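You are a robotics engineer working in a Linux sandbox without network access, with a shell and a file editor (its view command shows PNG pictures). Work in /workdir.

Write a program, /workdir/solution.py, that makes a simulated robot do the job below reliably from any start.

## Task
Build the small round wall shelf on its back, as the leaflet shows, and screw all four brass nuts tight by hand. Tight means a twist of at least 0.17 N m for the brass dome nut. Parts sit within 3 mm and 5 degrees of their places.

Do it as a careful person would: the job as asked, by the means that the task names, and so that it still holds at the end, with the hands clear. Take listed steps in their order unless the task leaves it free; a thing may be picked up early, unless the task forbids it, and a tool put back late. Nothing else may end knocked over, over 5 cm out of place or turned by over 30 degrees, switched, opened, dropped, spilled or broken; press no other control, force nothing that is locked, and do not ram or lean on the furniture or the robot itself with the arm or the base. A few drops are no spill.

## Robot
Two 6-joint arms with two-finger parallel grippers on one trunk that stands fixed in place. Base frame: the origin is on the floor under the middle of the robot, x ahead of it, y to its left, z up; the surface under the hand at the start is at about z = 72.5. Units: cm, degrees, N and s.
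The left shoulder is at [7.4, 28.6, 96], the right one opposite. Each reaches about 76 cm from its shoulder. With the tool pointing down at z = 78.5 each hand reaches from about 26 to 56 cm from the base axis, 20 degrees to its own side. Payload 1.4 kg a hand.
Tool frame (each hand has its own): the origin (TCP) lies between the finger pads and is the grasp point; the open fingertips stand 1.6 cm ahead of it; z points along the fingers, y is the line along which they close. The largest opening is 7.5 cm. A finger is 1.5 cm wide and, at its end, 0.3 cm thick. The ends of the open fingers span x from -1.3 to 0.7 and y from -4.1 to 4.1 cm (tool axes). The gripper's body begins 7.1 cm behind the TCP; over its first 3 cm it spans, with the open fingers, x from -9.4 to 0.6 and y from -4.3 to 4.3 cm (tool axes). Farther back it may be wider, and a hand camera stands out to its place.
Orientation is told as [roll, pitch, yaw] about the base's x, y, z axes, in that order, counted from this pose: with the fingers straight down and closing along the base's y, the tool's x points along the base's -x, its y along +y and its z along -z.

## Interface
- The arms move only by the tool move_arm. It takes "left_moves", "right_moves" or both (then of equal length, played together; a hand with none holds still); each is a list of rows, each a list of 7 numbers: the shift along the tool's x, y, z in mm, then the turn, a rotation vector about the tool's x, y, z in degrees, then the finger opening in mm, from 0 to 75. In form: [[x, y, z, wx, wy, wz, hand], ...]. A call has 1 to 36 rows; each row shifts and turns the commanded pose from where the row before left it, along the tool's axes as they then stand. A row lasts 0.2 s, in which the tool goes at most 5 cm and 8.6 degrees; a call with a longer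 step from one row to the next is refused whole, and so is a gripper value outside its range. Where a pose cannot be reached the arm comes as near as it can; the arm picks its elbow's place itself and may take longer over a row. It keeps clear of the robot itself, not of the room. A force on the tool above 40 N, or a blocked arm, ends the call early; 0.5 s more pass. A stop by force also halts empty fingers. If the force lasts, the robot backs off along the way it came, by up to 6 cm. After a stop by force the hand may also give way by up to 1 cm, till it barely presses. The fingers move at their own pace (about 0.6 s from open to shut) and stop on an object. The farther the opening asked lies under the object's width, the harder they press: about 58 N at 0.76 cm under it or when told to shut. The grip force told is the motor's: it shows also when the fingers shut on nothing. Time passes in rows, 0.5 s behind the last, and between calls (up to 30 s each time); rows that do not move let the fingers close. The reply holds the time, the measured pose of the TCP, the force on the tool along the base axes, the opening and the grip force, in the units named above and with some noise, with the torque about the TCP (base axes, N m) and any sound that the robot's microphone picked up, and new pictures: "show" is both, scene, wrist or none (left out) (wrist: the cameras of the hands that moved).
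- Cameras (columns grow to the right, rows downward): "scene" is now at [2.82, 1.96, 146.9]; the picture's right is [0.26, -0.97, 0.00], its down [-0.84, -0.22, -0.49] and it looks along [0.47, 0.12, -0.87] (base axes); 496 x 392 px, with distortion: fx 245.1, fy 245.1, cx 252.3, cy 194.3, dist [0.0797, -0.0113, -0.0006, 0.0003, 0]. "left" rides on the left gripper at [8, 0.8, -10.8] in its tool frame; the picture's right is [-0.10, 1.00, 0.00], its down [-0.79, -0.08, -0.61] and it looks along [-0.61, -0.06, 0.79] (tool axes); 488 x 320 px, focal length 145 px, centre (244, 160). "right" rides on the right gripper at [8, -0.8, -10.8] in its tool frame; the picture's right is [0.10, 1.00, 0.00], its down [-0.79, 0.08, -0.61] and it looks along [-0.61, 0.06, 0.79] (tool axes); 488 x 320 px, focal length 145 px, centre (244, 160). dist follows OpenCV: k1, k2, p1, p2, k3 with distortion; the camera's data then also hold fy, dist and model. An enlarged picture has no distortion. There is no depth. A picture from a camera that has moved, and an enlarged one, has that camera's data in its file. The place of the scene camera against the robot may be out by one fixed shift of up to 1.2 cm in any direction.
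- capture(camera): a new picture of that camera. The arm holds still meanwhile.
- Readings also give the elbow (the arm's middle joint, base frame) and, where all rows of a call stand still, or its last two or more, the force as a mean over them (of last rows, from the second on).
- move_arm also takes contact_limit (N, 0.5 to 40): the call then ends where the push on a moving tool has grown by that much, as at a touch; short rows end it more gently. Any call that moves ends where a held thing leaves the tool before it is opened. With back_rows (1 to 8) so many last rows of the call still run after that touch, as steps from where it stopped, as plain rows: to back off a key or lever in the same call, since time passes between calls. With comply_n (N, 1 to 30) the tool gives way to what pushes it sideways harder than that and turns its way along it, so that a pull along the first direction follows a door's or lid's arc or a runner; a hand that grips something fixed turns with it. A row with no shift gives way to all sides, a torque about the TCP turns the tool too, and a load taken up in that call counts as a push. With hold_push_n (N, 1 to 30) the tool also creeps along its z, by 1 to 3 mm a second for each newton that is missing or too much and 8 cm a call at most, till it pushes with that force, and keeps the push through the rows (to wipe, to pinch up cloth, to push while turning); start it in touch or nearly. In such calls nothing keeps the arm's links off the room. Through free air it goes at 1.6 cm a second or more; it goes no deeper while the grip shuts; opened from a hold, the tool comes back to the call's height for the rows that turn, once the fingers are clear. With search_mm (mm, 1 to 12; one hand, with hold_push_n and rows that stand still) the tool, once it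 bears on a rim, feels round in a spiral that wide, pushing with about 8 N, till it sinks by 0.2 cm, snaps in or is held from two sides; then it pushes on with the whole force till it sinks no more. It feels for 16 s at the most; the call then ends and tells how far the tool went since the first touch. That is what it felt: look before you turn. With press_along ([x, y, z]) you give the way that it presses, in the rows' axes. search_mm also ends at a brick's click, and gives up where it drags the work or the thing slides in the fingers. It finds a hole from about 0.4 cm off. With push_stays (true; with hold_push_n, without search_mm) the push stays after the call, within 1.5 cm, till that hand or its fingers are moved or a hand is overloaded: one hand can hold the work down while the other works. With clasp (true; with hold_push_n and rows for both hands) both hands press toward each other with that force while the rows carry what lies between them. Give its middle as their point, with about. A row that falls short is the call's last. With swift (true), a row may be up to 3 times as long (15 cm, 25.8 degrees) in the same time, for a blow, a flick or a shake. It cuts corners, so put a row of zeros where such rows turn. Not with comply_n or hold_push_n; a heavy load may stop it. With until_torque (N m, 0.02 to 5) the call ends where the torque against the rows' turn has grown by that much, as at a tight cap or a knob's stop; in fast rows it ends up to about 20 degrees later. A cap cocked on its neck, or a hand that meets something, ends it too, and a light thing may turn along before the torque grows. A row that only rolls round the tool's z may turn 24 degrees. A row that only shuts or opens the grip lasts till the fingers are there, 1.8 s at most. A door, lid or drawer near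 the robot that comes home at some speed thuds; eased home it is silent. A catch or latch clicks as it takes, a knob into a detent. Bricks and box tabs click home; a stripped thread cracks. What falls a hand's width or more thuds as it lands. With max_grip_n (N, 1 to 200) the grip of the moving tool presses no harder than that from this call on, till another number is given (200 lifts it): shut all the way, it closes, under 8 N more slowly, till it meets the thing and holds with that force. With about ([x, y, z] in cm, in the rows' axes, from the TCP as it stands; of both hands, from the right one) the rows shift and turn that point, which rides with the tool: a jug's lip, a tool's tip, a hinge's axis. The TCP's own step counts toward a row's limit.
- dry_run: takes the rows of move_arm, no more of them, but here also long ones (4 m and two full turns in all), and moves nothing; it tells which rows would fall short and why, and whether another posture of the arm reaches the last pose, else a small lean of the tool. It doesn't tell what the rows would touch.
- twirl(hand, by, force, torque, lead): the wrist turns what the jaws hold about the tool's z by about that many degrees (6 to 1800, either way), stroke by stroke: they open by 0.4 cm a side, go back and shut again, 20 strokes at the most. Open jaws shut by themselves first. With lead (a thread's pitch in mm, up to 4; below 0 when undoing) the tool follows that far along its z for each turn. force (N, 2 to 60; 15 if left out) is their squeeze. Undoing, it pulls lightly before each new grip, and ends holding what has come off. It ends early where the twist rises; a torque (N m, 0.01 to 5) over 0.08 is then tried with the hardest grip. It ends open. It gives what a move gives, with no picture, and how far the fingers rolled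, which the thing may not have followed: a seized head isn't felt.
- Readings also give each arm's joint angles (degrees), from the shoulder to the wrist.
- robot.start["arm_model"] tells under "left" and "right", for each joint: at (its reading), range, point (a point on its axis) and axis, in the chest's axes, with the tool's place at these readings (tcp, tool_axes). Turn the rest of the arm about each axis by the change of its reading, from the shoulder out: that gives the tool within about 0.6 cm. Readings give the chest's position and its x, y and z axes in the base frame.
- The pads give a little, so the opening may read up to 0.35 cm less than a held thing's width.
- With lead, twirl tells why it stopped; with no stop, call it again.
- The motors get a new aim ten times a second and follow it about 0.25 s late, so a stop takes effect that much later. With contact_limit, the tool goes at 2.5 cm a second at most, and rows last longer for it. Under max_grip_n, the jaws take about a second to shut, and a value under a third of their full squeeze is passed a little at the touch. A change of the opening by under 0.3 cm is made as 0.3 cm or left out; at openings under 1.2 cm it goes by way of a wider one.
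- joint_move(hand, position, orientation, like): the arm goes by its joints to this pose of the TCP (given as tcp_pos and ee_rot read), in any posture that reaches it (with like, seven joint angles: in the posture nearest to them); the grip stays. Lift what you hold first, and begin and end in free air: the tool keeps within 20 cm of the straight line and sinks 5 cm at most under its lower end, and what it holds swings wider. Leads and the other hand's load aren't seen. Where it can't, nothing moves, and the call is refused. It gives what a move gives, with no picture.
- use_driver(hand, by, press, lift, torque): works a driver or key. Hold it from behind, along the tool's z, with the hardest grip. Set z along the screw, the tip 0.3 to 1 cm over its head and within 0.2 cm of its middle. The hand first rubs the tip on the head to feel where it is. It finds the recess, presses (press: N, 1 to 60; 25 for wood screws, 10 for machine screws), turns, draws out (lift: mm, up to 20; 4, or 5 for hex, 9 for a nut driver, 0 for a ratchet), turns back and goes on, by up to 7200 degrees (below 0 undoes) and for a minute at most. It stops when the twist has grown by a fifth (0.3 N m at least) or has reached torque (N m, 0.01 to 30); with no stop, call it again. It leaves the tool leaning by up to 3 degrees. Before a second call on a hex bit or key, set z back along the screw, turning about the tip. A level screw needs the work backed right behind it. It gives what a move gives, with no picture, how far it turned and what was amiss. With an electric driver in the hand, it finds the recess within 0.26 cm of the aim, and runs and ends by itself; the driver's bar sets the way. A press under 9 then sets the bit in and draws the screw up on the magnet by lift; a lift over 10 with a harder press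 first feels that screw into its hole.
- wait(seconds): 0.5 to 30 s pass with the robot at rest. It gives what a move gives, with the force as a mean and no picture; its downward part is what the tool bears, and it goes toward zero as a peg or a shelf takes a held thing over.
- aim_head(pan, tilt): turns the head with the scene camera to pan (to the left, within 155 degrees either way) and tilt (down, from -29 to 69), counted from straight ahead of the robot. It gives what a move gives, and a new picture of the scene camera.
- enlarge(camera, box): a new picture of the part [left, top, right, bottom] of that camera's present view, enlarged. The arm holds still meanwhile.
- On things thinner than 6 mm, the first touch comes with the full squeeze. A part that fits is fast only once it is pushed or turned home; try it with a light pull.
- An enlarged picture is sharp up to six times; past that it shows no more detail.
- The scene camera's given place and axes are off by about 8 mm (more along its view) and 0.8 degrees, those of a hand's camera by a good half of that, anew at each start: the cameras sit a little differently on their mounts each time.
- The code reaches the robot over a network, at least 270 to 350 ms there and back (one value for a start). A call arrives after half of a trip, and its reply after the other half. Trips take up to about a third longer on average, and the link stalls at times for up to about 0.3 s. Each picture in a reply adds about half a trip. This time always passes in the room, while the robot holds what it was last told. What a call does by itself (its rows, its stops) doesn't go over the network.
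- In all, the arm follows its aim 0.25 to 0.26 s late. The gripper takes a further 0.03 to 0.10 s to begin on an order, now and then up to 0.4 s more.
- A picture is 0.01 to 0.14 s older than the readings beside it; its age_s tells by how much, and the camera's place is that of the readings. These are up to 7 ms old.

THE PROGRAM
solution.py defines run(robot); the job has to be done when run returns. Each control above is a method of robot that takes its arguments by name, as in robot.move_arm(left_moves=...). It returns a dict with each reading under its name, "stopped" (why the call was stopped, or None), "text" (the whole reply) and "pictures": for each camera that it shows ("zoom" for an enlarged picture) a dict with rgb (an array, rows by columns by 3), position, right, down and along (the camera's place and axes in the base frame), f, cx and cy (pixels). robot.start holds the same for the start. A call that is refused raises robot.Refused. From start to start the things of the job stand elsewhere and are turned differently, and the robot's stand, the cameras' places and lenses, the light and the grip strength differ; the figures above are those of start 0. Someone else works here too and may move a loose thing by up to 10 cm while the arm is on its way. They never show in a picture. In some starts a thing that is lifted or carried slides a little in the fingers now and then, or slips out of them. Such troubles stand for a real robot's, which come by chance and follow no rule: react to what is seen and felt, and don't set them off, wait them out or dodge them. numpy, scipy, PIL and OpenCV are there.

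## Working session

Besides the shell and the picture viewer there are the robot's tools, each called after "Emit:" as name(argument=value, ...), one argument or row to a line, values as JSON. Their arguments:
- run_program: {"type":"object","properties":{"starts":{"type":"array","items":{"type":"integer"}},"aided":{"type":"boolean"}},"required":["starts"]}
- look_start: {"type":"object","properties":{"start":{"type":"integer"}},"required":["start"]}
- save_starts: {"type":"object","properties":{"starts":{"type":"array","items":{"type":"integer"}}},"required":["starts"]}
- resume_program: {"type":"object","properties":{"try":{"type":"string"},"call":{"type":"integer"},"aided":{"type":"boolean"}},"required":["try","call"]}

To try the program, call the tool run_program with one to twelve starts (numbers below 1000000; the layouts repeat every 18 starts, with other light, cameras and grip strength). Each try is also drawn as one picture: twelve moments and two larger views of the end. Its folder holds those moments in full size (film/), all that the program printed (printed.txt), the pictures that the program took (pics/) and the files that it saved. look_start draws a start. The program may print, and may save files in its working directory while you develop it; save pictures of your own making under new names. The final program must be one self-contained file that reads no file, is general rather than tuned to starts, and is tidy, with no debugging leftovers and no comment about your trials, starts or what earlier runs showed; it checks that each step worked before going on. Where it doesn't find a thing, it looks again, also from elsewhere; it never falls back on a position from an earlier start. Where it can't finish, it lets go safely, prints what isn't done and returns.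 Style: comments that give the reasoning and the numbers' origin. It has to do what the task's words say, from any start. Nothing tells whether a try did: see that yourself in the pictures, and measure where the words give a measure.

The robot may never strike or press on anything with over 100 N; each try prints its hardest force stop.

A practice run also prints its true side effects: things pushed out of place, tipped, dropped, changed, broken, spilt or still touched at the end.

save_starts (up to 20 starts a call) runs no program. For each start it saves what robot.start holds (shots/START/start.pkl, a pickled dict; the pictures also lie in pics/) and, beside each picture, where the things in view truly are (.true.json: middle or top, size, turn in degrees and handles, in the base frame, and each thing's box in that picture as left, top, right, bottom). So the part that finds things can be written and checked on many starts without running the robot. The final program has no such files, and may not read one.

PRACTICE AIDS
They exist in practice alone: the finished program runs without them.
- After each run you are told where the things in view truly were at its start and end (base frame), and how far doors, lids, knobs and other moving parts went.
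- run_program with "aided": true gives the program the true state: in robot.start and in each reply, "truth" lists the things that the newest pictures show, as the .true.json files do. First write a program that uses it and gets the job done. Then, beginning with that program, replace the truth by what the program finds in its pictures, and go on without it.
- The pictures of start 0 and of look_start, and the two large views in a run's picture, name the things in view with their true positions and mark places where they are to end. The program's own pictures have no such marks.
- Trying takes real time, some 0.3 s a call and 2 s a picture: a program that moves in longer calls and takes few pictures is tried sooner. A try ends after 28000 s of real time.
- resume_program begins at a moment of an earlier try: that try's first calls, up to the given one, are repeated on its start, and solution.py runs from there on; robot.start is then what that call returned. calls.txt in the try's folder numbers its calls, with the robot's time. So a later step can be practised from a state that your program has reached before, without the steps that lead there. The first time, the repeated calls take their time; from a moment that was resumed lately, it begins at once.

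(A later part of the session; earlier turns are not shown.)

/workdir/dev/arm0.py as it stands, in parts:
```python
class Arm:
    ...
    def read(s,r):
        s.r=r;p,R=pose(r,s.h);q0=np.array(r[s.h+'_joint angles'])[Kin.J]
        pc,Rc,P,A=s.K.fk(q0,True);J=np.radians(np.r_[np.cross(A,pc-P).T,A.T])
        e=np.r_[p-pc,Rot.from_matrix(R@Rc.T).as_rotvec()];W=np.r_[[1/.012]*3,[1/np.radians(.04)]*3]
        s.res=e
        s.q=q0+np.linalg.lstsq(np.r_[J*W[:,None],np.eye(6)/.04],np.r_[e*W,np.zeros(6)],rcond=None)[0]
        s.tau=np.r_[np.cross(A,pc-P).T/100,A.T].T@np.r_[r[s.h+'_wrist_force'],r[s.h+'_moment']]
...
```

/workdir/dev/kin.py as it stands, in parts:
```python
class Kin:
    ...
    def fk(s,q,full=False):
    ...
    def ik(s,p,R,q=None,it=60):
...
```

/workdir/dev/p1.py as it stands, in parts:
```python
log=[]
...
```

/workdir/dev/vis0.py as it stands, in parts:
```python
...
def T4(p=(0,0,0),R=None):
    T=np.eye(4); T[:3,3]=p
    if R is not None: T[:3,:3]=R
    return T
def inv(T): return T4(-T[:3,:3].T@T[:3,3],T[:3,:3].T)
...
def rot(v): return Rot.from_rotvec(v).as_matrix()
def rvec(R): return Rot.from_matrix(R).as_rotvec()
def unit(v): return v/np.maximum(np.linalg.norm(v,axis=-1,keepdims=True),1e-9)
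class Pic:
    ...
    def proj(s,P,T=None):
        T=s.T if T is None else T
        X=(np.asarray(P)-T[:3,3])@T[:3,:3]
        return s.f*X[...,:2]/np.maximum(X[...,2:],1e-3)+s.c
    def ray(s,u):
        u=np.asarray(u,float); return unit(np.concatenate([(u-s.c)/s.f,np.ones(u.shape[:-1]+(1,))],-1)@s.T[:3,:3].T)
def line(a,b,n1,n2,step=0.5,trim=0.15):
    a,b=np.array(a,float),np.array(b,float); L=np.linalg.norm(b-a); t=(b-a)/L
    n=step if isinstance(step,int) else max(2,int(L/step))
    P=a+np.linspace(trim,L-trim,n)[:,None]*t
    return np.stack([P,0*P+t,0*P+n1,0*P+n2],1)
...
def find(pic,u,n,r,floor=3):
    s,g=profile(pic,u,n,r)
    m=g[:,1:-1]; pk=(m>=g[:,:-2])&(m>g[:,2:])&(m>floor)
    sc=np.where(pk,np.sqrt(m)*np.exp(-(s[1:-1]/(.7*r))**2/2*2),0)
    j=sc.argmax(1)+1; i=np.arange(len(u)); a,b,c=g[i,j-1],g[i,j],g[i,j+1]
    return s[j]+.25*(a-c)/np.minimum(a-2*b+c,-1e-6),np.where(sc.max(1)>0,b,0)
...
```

View /workdir/dev/m.png

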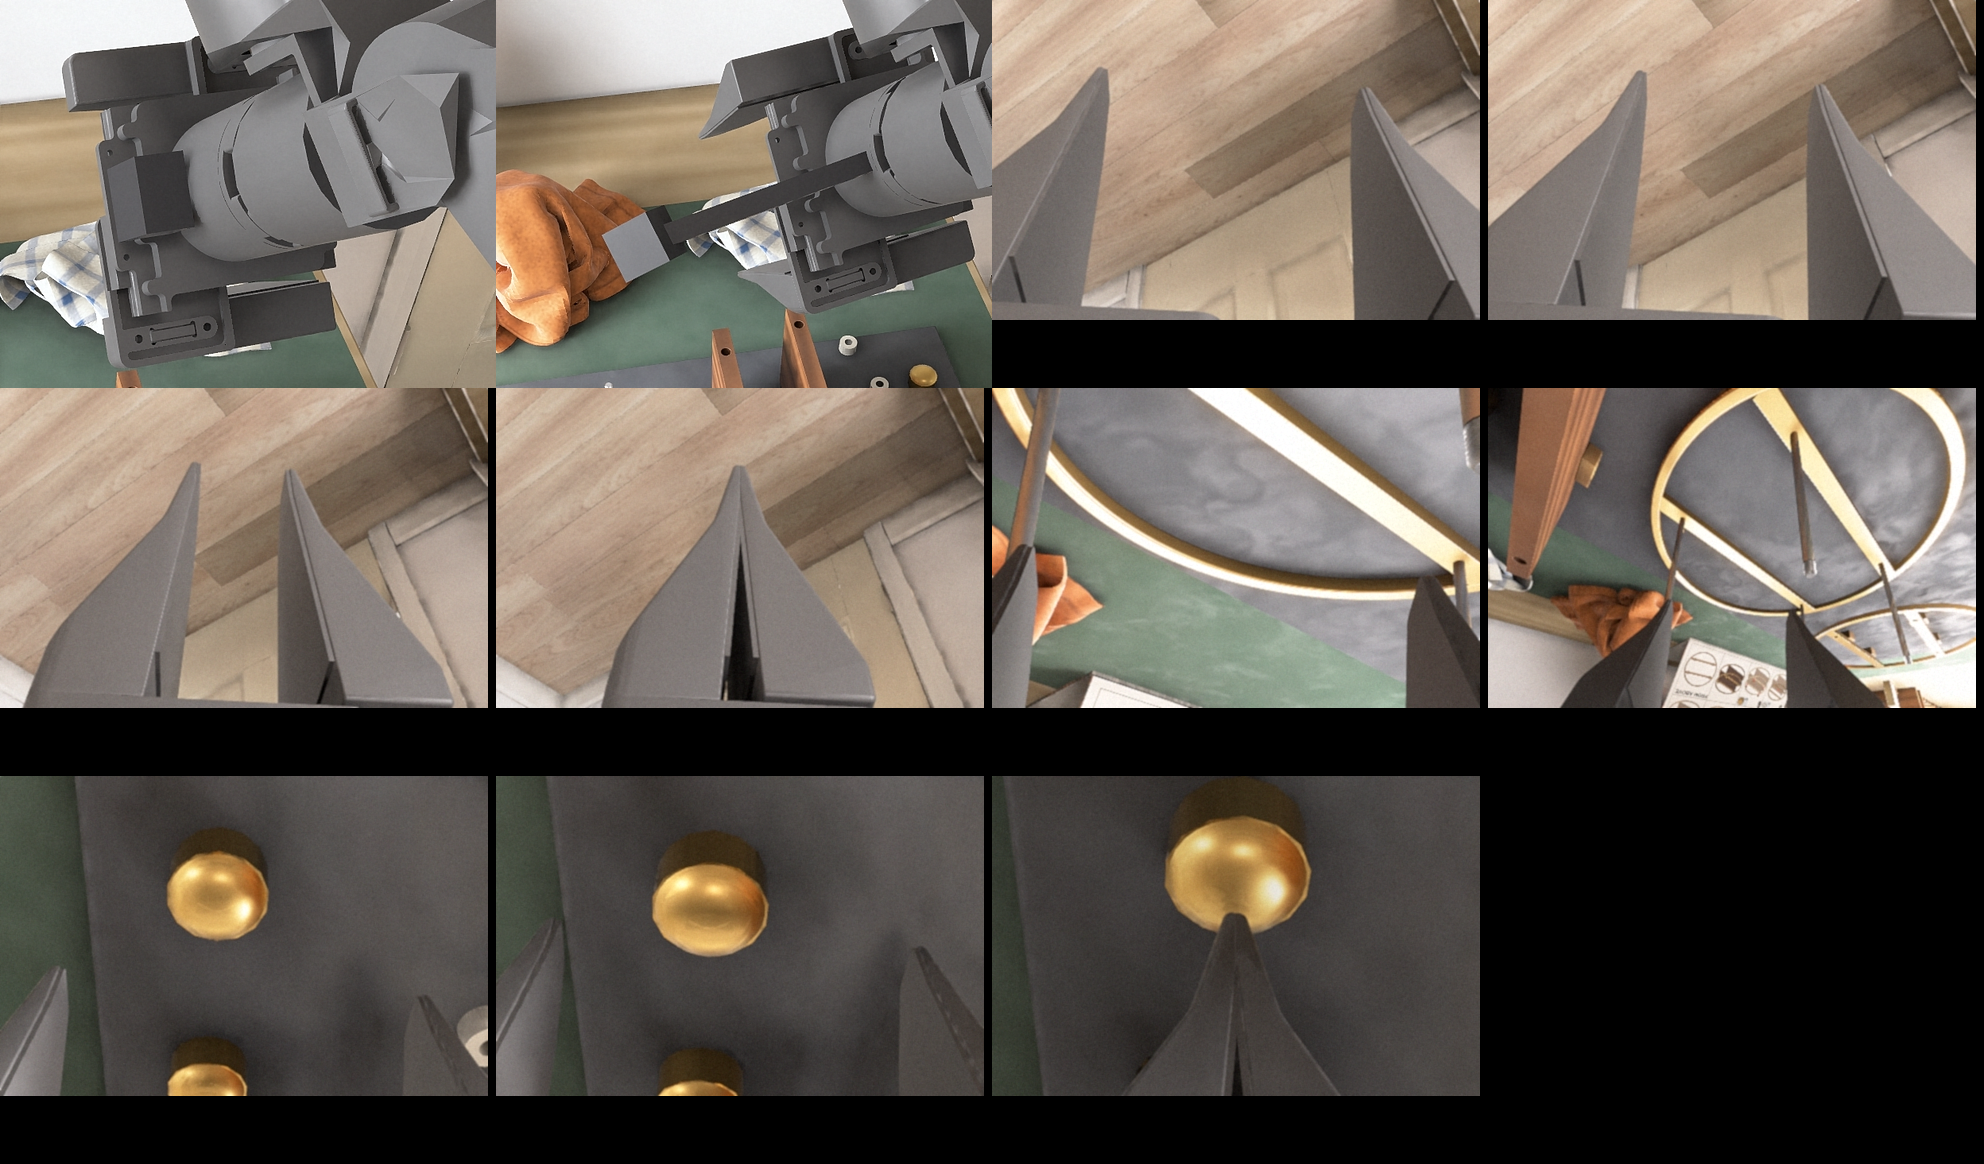

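```bash
cd /workdir; cat > dev/fing.py <<'E'
import sys,pickle; sys.path.insert(0,'dev')
from vis0 import *
from scipy.optimize import least_squares
np.set_printoptions(precision=3,suppress=True,linewidth=200)
L=pickle.load(open('runs/010_start0/log.pkl','rb'))
P=[(Pic(l[5]),l[6]) for l in L if l[0]=='pic' and l[2][0]=='w']
def mount(s):
    R=Rot.from_matrix(np.array([[-.1*s,1,0],[-.79,-.08*s,-.61],[-.61,-.06*s,.79]]).T).as_matrix();return T4([8,.8*s,-10.8],R)
M=mount(-1)
for p,w in P:p.T=M;print(w,p.f,p.c)
def onplane(p,u,y):
    d=p.ray(u);return M[:3,3]+d*(y-M[1,3])/d[1]
p,w=P[0]
for name,s,us in(('Lback',-1,[(115,69),(118,95),(115,130),(92,300)]),('Rback',1,[(372,87),(361,112),(360,135),(364,300)]),('Lfront',-1,[(112,70),(98,112),(20,258)]),('Rfront',1,[(373,88),(395,130),(457,280)])):
    print(name,[onplane(p,np.array(u,float),s*w/2) for u in us])
ims=[cv2.resize(P[i][0].rgb[50:320,a:a+190,::-1],None,fx=2.6,fy=2.6,interpolation=cv2.INTER_CUBIC) for i,a in((0,0),(0,298),(2,20),(2,260))]
im=np.hstack(ims);im=np.clip((im.astype(float)-50)*1.7,0,255).astype('u1');cv2.imwrite('dev/m.png',im)
E
python3 dev/fing.py
```

```text
7.49 502.9 [243.5 138.6]
5.0 502.9 [243.5 138.6]
2.48 502.9 [243.5 138.6]
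0.0 502.9 [243.5 138.6]
Lback [array([ 0.46 , -3.745,  1.79 ]), array([-0.534, -3.745,  1.96 ]), array([-1.351, -3.745,  1.292]), array([-4.26 , -3.745, -2.609])]
Rback [array([0.556, 3.745, 1.873]), array([-0.554,  3.745,  2.177]), array([-1.073,  3.745,  1.666]), array([-3.735,  3.745, -2.45 ])]
Lfront [array([ 0.637, -3.745,  1.427]), array([ 0.436, -3.745, -0.334]), array([ 1.192, -3.745, -5.559])]
Rfront [array([0.588, 3.745, 1.767]), array([ 0.846,  3.745, -0.636]), array([ 0.915,  3.745, -5.22 ])]
```

View /workdir/dev/m.png

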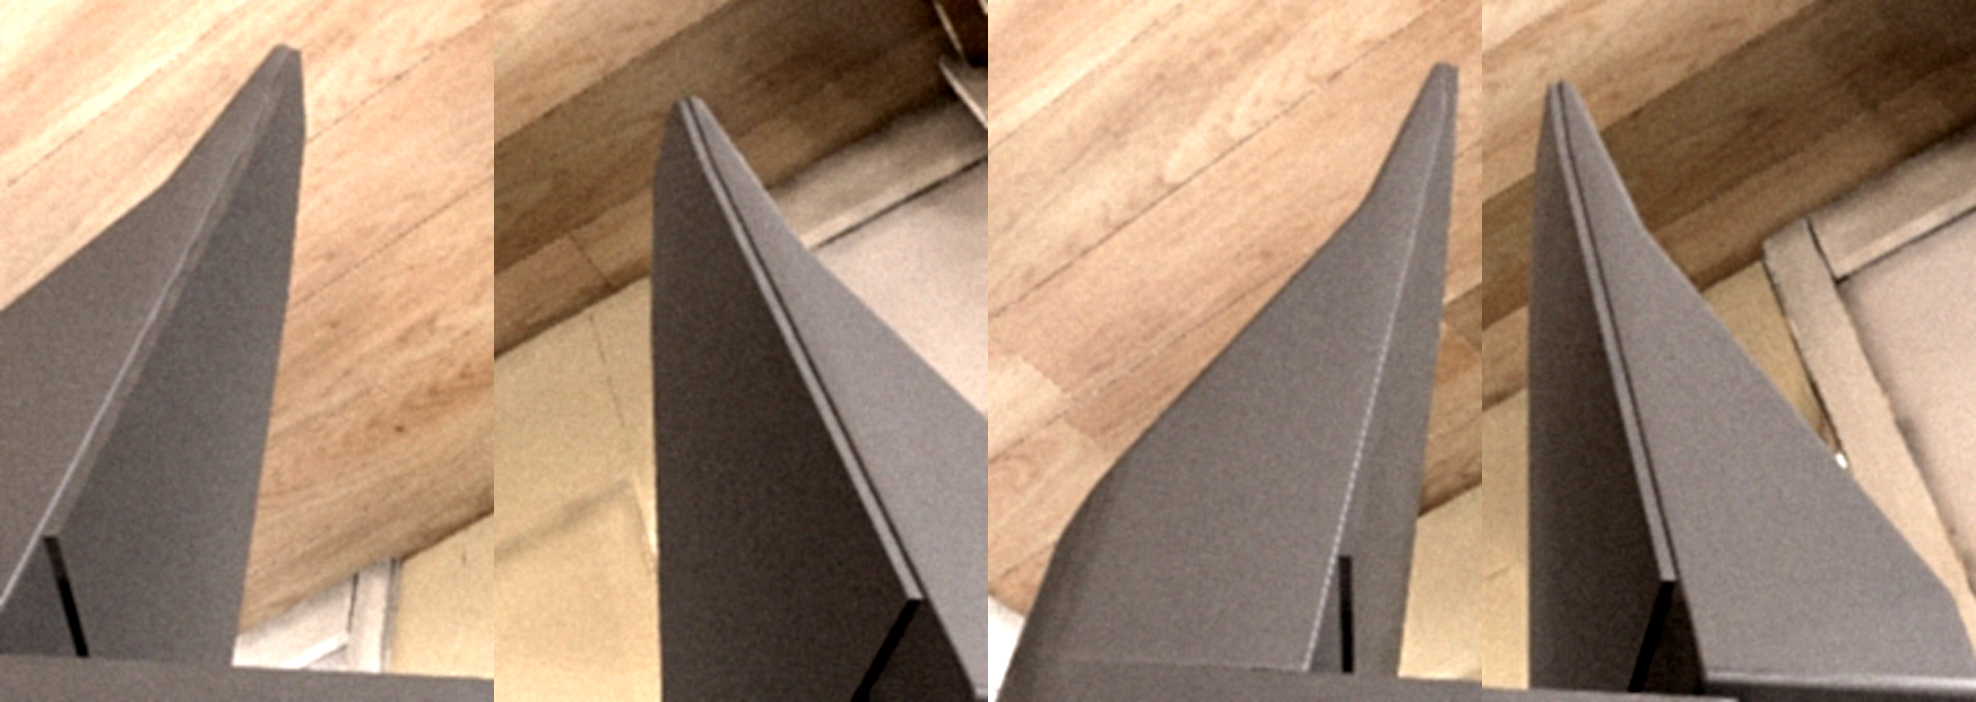

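```bash
cd /workdir; cat >> dev/fing.py <<'E'
V0=np.array([[.6,0,1.6],[-.5,0,1.7],[-1.2,0,1.2],[-4,0,-2.8],[.6,.25,1.6],[.6,.7,-.9],[.6,2.1,-4.3]])
segs=[(0,1,4),(1,2,4),(2,3,22),(4,5,14),(5,6,16),(0,4,2)]
def fm(V,w):
    E=[]
    for s in(-1,1):
        W=(V+[0,w/2,0])*[1,s,1]
        E+=[line(W[a],W[b],Z,Z,n,.08) for a,b,n in segs]
    return np.concatenate(E)
def mv(T,x): return T4(T[:3,3]+x[:3],rot(x[3:]/30)@T[:3,:3])
V=V0.copy();free=[(1,0),(1,2),(2,0),(2,2),(3,0),(4,1),(4,2),(5,0),(5,1),(5,2),(6,0),(6,1)];T=M.copy()
for r in(10,8,6,4,3,2,2,2):
    MM=[]
    for p,w in P[:3]:
        p.T=T;E=fm(V,w);u=p.proj(E[:,0]);t=unit(p.proj(E[:,0]+.01*E[:,1])-u);n=t[:,::-1]*[1,-1];d,g=find(p,u,n,r,2);i=np.where((g>0)&(u>4).all(1)&(u<[484,300]).all(1))[0];MM.append((i,u[i]+d[i,None]*n[i],n[i]))
    def VV(x):
        W=V.copy()
        for k,v in zip(free,x[6:]):W[k]+=v
        return W
    def f(x):
        Tn=mv(T,x);return np.concatenate([((p.proj(fm(VV(x),w)[i,0],Tn)-q)*n).sum(1) for (p,w),(i,q,n) in zip(P,MM)]+[np.degrees(rvec(Tn[:3,:3]@M[:3,:3].T))*3,(VV(x)-V0).ravel()*.5])
    s=least_squares(f,np.zeros(6+len(free)),loss='soft_l1',f_scale=.5);T=mv(T,s.x);V=VV(s.x);print(np.median(abs(s.fun)),len(s.fun))
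print(V,T[:3,3]-M[:3,3],np.degrees(rvec(T[:3,:3]@M[:3,:3].T)))
E
python3 dev/fing.py | tail -9
cat > dev/reach.py <<'E'
import sys,pickle; sys.path.insert(0,'dev')
from vis0 import *
exec(open('dev/kin.py').read())
R0=np.diag([-1.,1.,-1.]);st=pickle.load(open('shots/0/start.pkl','rb'));K={h:Kin(st,h) for h in('left','right')}
def O(yaw,t): return Rot.from_euler('yz',[-t,yaw],degrees=True).as_matrix()@R0
def ok(h,p,R):
    k=K[h];b=k.pt[0];a=np.degrees(np.arctan2(p[1]-b[1],p[0]-b[0]))*(1 if h=='right' else -1)
    q,e=k.ik(np.array(p,float),R,[a,35,70,60,90,0],30);return e<.01 and q[2]>32 and q[3]<83 and abs(q[5])<112 and q[1]>-20
for xc,yc in((35.5,14),(35.5,-1),(40.5,9),(45.5,-1),(45.5,4),(45.5,9),(50.5,4),(50.5,9)):
    out=[]
    for off in(0,3,6,9):
        ts=[t for t in range(0,70,5) if ok('right',[xc+5,yc-off,87.5+7],O(90,t))]
        out.append((off,ts[:1]+ts[-1:]))
    print(xc,yc,'long',out)
    for h,s in(('right',-1),('left',1),('right',1)):
        p=[xc+5,yc+s*11.2,89.5];b=K[h].pt[0];a=np.degrees(np.arctan2(p[1]-b[1],p[0]-b[0]))
        print('    nut',h,s,[(t,20*sum(ok(h,p,O(a+y,t)) for y in range(-110,111,20))) for t in(0,10,20,30,40)])
E
time python3 dev/reach.py
```

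```text
7.49 502.9 [243.5 138.6]
5.0 502.9 [243.5 138.6]
2.48 502.9 [243.5 138.6]
0.0 502.9 [243.5 138.6]
Lback [array([ 0.46 , -3.745,  1.79 ]), array([-0.534, -3.745,  1.96 ]), array([-1.351, -3.745,  1.292]), array([-4.26 , -3.745, -2.609])]
Rback [array([0.556, 3.745, 1.873]), array([-0.554,  3.745,  2.177]), array([-1.073,  3.745,  1.666]), array([-3.735,  3.745, -2.45 ])]
Lfront [array([ 0.637, -3.745,  1.427]), array([ 0.436, -3.745, -0.334]), array([ 1.192, -3.745, -5.559])]
Rfront [array([0.588, 3.745, 1.767]), array([ 0.846,  3.745, -0.636]), array([ 0.915,  3.745, -5.22 ])]
35.5 14 long [(0, [35, 65]), (3, [30, 65]), (6, [25, 65]), (9, [20, 65])]
    nut right -1 [(0, np.int64(80)), (10, np.int64(240)), (20, np.int64(200)), (30, np.int64(200)), (40, np.int64(160))]
    nut left 1 [(0, np.int64(240)), (10, np.int64(240)), (20, np.int64(200)), (30, np.int64(200)), (40, np.int64(200))]
    nut right 1 [(0, np.int64(0)), (10, np.int64(0)), (20, np.int64(0)), (30, np.int64(0)), (40, np.int64(0))]
35.5 -1 long [(0, [10, 65]), (3, [5, 65]), (6, [0, 65]), (9, [0, 65])]
    nut right -1 [(0, np.int64(240)), (10, np.int64(240)), (20, np.int64(200)), (30, np.int64(200)), (40, np.int64(200))]
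    nut left 1 [(0, np.int64(240)), (10, np.int64(240)), (20, np.int64(200)), (30, np.int64(200)), (40, np.int64(200))]
    nut right 1 [(0, np.int64(0)), (10, np.int64(0)), (20, np.int64(80)), (30, np.int64(120)), (40, np.int64(160))]
40.5 9 long [(0, [40, 65]), (3, [35, 65]), (6, [25, 65]), (9, [20, 65])]
    nut right -1 [(0, np.int64(80)), (10, np.int64(200)), (20, np.int64(200)), (30, np.int64(160)), (40, np.int64(160))]
    nut left 1 [(0, np.int64(240)), (10, np.int64(240)), (20, np.int64(200)), (30, np.int64(200)), (40, np.int64(200))]
    nut right 1 [(0, np.int64(0)), (10, np.int64(0)), (20, np.int64(0)), (30, np.int64(0)), (40, np.int64(0))]
45.5 -1 long [(0, [35, 65]), (3, [30, 65]), (6, [25, 65]), (9, [25, 65])]
    nut right -1 [(0, np.int64(80)), (10, np.int64(200)), (20, np.int64(200)), (30, np.int64(160)), (40, np.int64(160))]
    nut left 1 [(0, np.int64(80)), (10, np.int64(200)), (20, np.int64(160)), (30, np.int64(160)), (40, np.int64(160))]
    nut right 1 [(0, np.int64(0)), (10, np.int64(0)), (20, np.int64(0)), (30, np.int64(0)), (40, np.int64(80))]
45.5 4 long [(0, [45, 65]), (3, [40, 65]), (6, [35, 65]), (9, [30, 65])]
    nut right -1 [(0, np.int64(40)), (10, np.int64(0)), (20, np.int64(160)), (30, np.int64(160)), (40, np.int64(160))]
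    nut left 1 [(0, np.int64(120)), (10, np.int64(240)), (20, np.int64(200)), (30, np.int64(200)), (40, np.int64(160))]
    nut right 1 [(0, np.int64(0)), (10, np.int64(0)), (20, np.int64(0)), (30, np.int64(0)), (40, np.int64(0))]
45.5 9 long [(0, [50, 65]), (3, [45, 65]), (6, [45, 65]), (9, [40, 65])]
    nut right -1 [(0, np.int64(0)), (10, np.int64(0)), (20, np.int64(80)), (30, np.int64(120)), (40, np.int64(160))]
    nut left 1 [(0, np.int64(160)), (10, np.int64(240)), (20, np.int64(200)), (30, np.int64(200)), (40, np.int64(200))]
    nut right 1 [(0, np.int64(0)), (10, np.int64(0)), (20, np.int64(0)), (30, np.int64(0)), (40, np.int64(0))]
50.5 4 long [(0, [60, 65]), (3, [60, 65]), (6, [55, 65]), (9, [55, 65])]
    nut right -1 [(0, np.int64(0)), (10, np.int64(0)), (20, np.int64(0)), (30, np.int64(120)), (40, np.int64(120))]
    nut left 1 [(0, np.int64(0)), (10, np.int64(0)), (20, np.int64(120)), (30, np.int64(160)), (40, np.int64(160))]
    nut right 1 [(0, np.int64(0)), (10, np.int64(0)), (20, np.int64(0)), (30, np.int64(0)), (40, np.int64(0))]
50.5 9 long [(0, [65, 65]), (3, [65, 65]), (6, [60, 65]), (9, [60, 65])]
    nut right -1 [(0, np.int64(0)), (10, np.int64(0)), (20, np.int64(0)), (30, np.int64(80)), (40, np.int64(120))]
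    nut left 1 [(0, np.int64(0)), (10, np.int64(0)), (20, np.int64(160)), (30, np.int64(160)), (40, np.int64(160))]
    nut right 1 [(0, np.int64(0)), (10, np.int64(0)), (20, np.int64(0)), (30, np.int64(0)), (40, np.int64(0))]Traceback (most recent call last):
  File "/workdir/dev/fing.py", line 38, in <module>
    s=least_squares(f,np.zeros(6+len(free)),loss='soft_l1',f_scale=.5);T=mv(T,s.x);V=VV(s.x);print(np.median(abs(s.fun)),len(s.fun))
    return func(*args, **kwargs)
    vector_fun = VectorFunction(
        fun_wrapped,
    ...<6 lines>...
        workers=workers
    )
    self._update_fun()
    ~~~~~~~~~~~~~~~~^^
    self.f = self.fun_wrapped(xp_copy(self.x))
             ~~~~~~~~~~~~~~~~^^^^^^^^^^^^^^^^^
    return np.atleast_1d(self.fun(x))
                         ~~~~~~~~^^^
    return self.f(x, *self.args, **self.kwargs)
           ~~~~~~^^^^^^^^^^^^^^^^^^^^^^^^^^^^^^
  File "/workdir/dev/fing.py", line 37, in f
    Tn=mv(T,x);return np.concatenate([((p.proj(fm(VV(x),w)[i,0],Tn)-q)*n).sum(1) for (p,w),(i,q,n) in zip(P,MM)]+[np.degrees(rvec(Tn[:3,:3]@M[:3,:3].T))*3,(VV(x)-V0).ravel()*.5])
  File "/workdir/dev/fing.py", line 26, in mv
    def mv(T,x): return T4(T[:3,3]+x[:3],rot(x[3:]/30)@T[:3,:3])
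                                         ~~~^^^^^^^^^^
  File "/workdir/dev/vis0.py", line 10, in rot
    def rot(v): return Rot.from_rotvec(v).as_matrix()
                       ~~~~~~~~~~~~~~~^^^
  File "scipy/spatial/transform/_rotation.pyx", line 1280, in scipy.spatial.transform._rotation.Rotation.from_rotvec
ValueError: Expected `rot_vec` to have shape (3,) or (N, 3), got (15,)

real	0m5.908s
user	0m6.028s
sys	0m0.040s
```

```bash
cd /workdir; sed -i 's/rot(x\[3:\]\/30)@T/rot(x[3:6]\/30)@T/' dev/fing.py; python3 dev/fing.py | tail -9; grep "pulse 1 " runs/009*/printed.txt; cat > dev/cal3.py <<'E'
import sys,pickle; sys.path.insert(0,'dev')
from vis0 import *
exec(open('dev/kin.py').read())
np.set_printoptions(precision=2,suppress=True,linewidth=200)
am,D=pickle.load(open('dev/cal.pkl','rb'));K=Kin({'arm_model':am},'right');D=[d for d in D if d[5][0]<.375]
M=T4([8,-.8,-10.8],Rot.from_matrix(np.array([[.1,1,0],[-.79,.08,-.61],[-.61,.06,.79]]).T).as_matrix())
def feats(d,use):
    q=d[2];p,R,P,A=K.fk(q,True);J=np.radians(np.r_[np.cross(A,p-P).T,A.T*20]);F=[J*3,np.r_[np.c_[R*.4,np.zeros((3,3))],np.c_[np.zeros((3,3)),R*.2]]]
    ms=[(P[2],1,2),(P[3],1,3),(p-10*R[:,2]-4*R[:,0],.8,6)]
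    tau=np.array([sum(m*np.cross(c-P[j],-Z)@A[j] for c,m,k in ms if j<k) for j in range(6)])/10
    if 'g' in use:F.append(J*tau*1)
    if 'e' in use:F.append(J*(d[1]-q)*.5)
    if 's' in use:F+=[J*np.sin(np.radians(q))*2,J*np.cos(np.radians(q))*2]
    if '2' in use:F+=[J*np.sin(2*np.radians(q)),J*np.cos(2*np.radians(q))]
    if 'b' in use:F.append(np.r_[np.c_[np.eye(3),np.cross(np.eye(3),p-P[0]).T*.01],np.c_[np.zeros((3,3)),np.eye(3)*.2]]*.3)
    T=d[4]@inv(M);return np.hstack(F),np.r_[T[:3,3]-p,20*rvec(T[:3,:3]@R.T)]
for use in('','g','e','ge','ges','ges2','geb','gesb'):
    H,y=zip(*[feats(d,use) for d in D]);H=np.vstack(H);y=np.concatenate(y)
    x=np.linalg.solve(H.T@H/.07**2+np.eye(H.shape[1]),H.T@y/.07**2);r=(y-H@x).reshape(-1,6)
    print(use,r.std(0)*[10,10,10,2.9,2.9,2.9])
    if use in('ge','ges','gesb'):print(x.reshape(-1,6))
E
python3 dev/cal3.py
```

```text
0.2759754474701077 367
0.2898879445627151 372
[[ 0.6    0.     1.6  ]
 [-0.377  0.     1.677]
 [-1.623  0.     0.4  ]
 [-3.571  0.    -2.8  ]
 [ 0.6    0.295  1.691]
 [ 0.581  0.782 -1.036]
 [ 0.53   2.182 -4.3  ]] [ 0.232 -0.039 -0.431] [-0.523 -0.003  0.212]
pulse 1 1.6 [ 0.11 -0.03 -0.1   0.12  0.11  0.05]
pulse 1 -1.6 [ 0.07 -0.01  0.01  0.01  0.    0.03]
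pulse 1 2 [-0.01  0.02  0.01  0.03  0.01 -0.01]
pulse 1 -2 [ 0.03  0.01 -0.06  0.   -0.01  0.02]
pulse 1 2.4 [-0.01 -0.01  0.06 -0.01  0.   -0.  ]
pulse 1 -2.4 [ 0.06  0.01 -0.06  0.01  0.01 -0.02]
pulse 1 2.8 [0.02 0.56 0.06 0.02 0.02 0.01]
pulse 1 -2.8 [ 0.    0.   -0.02 -0.04 -0.    0.  ]
pulse 1 3.2 [-0.01  0.44  0.03  0.02 -0.   -0.  ]
pulse 1 -3.2 [ 0.03 -0.02 -0.02  0.01  0.01  0.01]
 [1.39 2.35 1.51 0.39 0.28 0.21]
g [1.31 2.39 1.42 0.37 0.18 0.21]
e [1.18 1.8  1.38 0.35 0.25 0.16]
ge [1.11 1.81 1.33 0.34 0.2  0.16]
[[-0.27  0.81 -0.82  0.97  0.23  0.05]
 [ 0.26  0.03 -1.27 -0.79  0.46  0.01]
 [ 0.   -0.06  0.17  0.86  0.4  -0.06]
 [-1.77 -0.09 -0.06 -0.21 -0.53 -0.04]]
ges [1.28 1.26 1.27 0.35 0.18 0.19]
[[ 0.45  1.04 -0.96  0.89 -0.3   0.05]
 [ 0.34 -0.03 -0.89 -0.75  0.45  0.01]
 [ 0.   -0.14  0.75  0.9   0.28 -0.05]
 [-1.32 -0.1  -0.12 -0.22 -0.38  0.01]
 [-1.04  0.43 -1.19  0.39  0.79 -0.  ]
 [-0.49 -0.27 -0.88 -0.09  0.2  -0.  ]]
ges2 [1.26 1.27 1.27 0.35 0.18 0.17]
geb [0.7  0.76 0.59 0.25 0.19 0.07]
gesb [0.71 0.67 0.59 0.24 0.18 0.08]
[[ 0.68  0.28 -0.4   0.44 -0.29  0.36]
 [ 0.32 -0.01 -0.32 -0.71  0.22  0.07]
 [ 0.   -0.12  0.46  1.01  0.   -0.03]
 [-1.24 -0.11 -0.02 -0.16 -0.4  -0.06]
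 [-0.78  0.63 -0.73  0.81  0.34  0.01]
 [-0.67  0.3  -0.22  0.51  0.4  -0.04]
 [ 3.43 -1.03 -0.18 -1.98 -5.51  0.04]]
```

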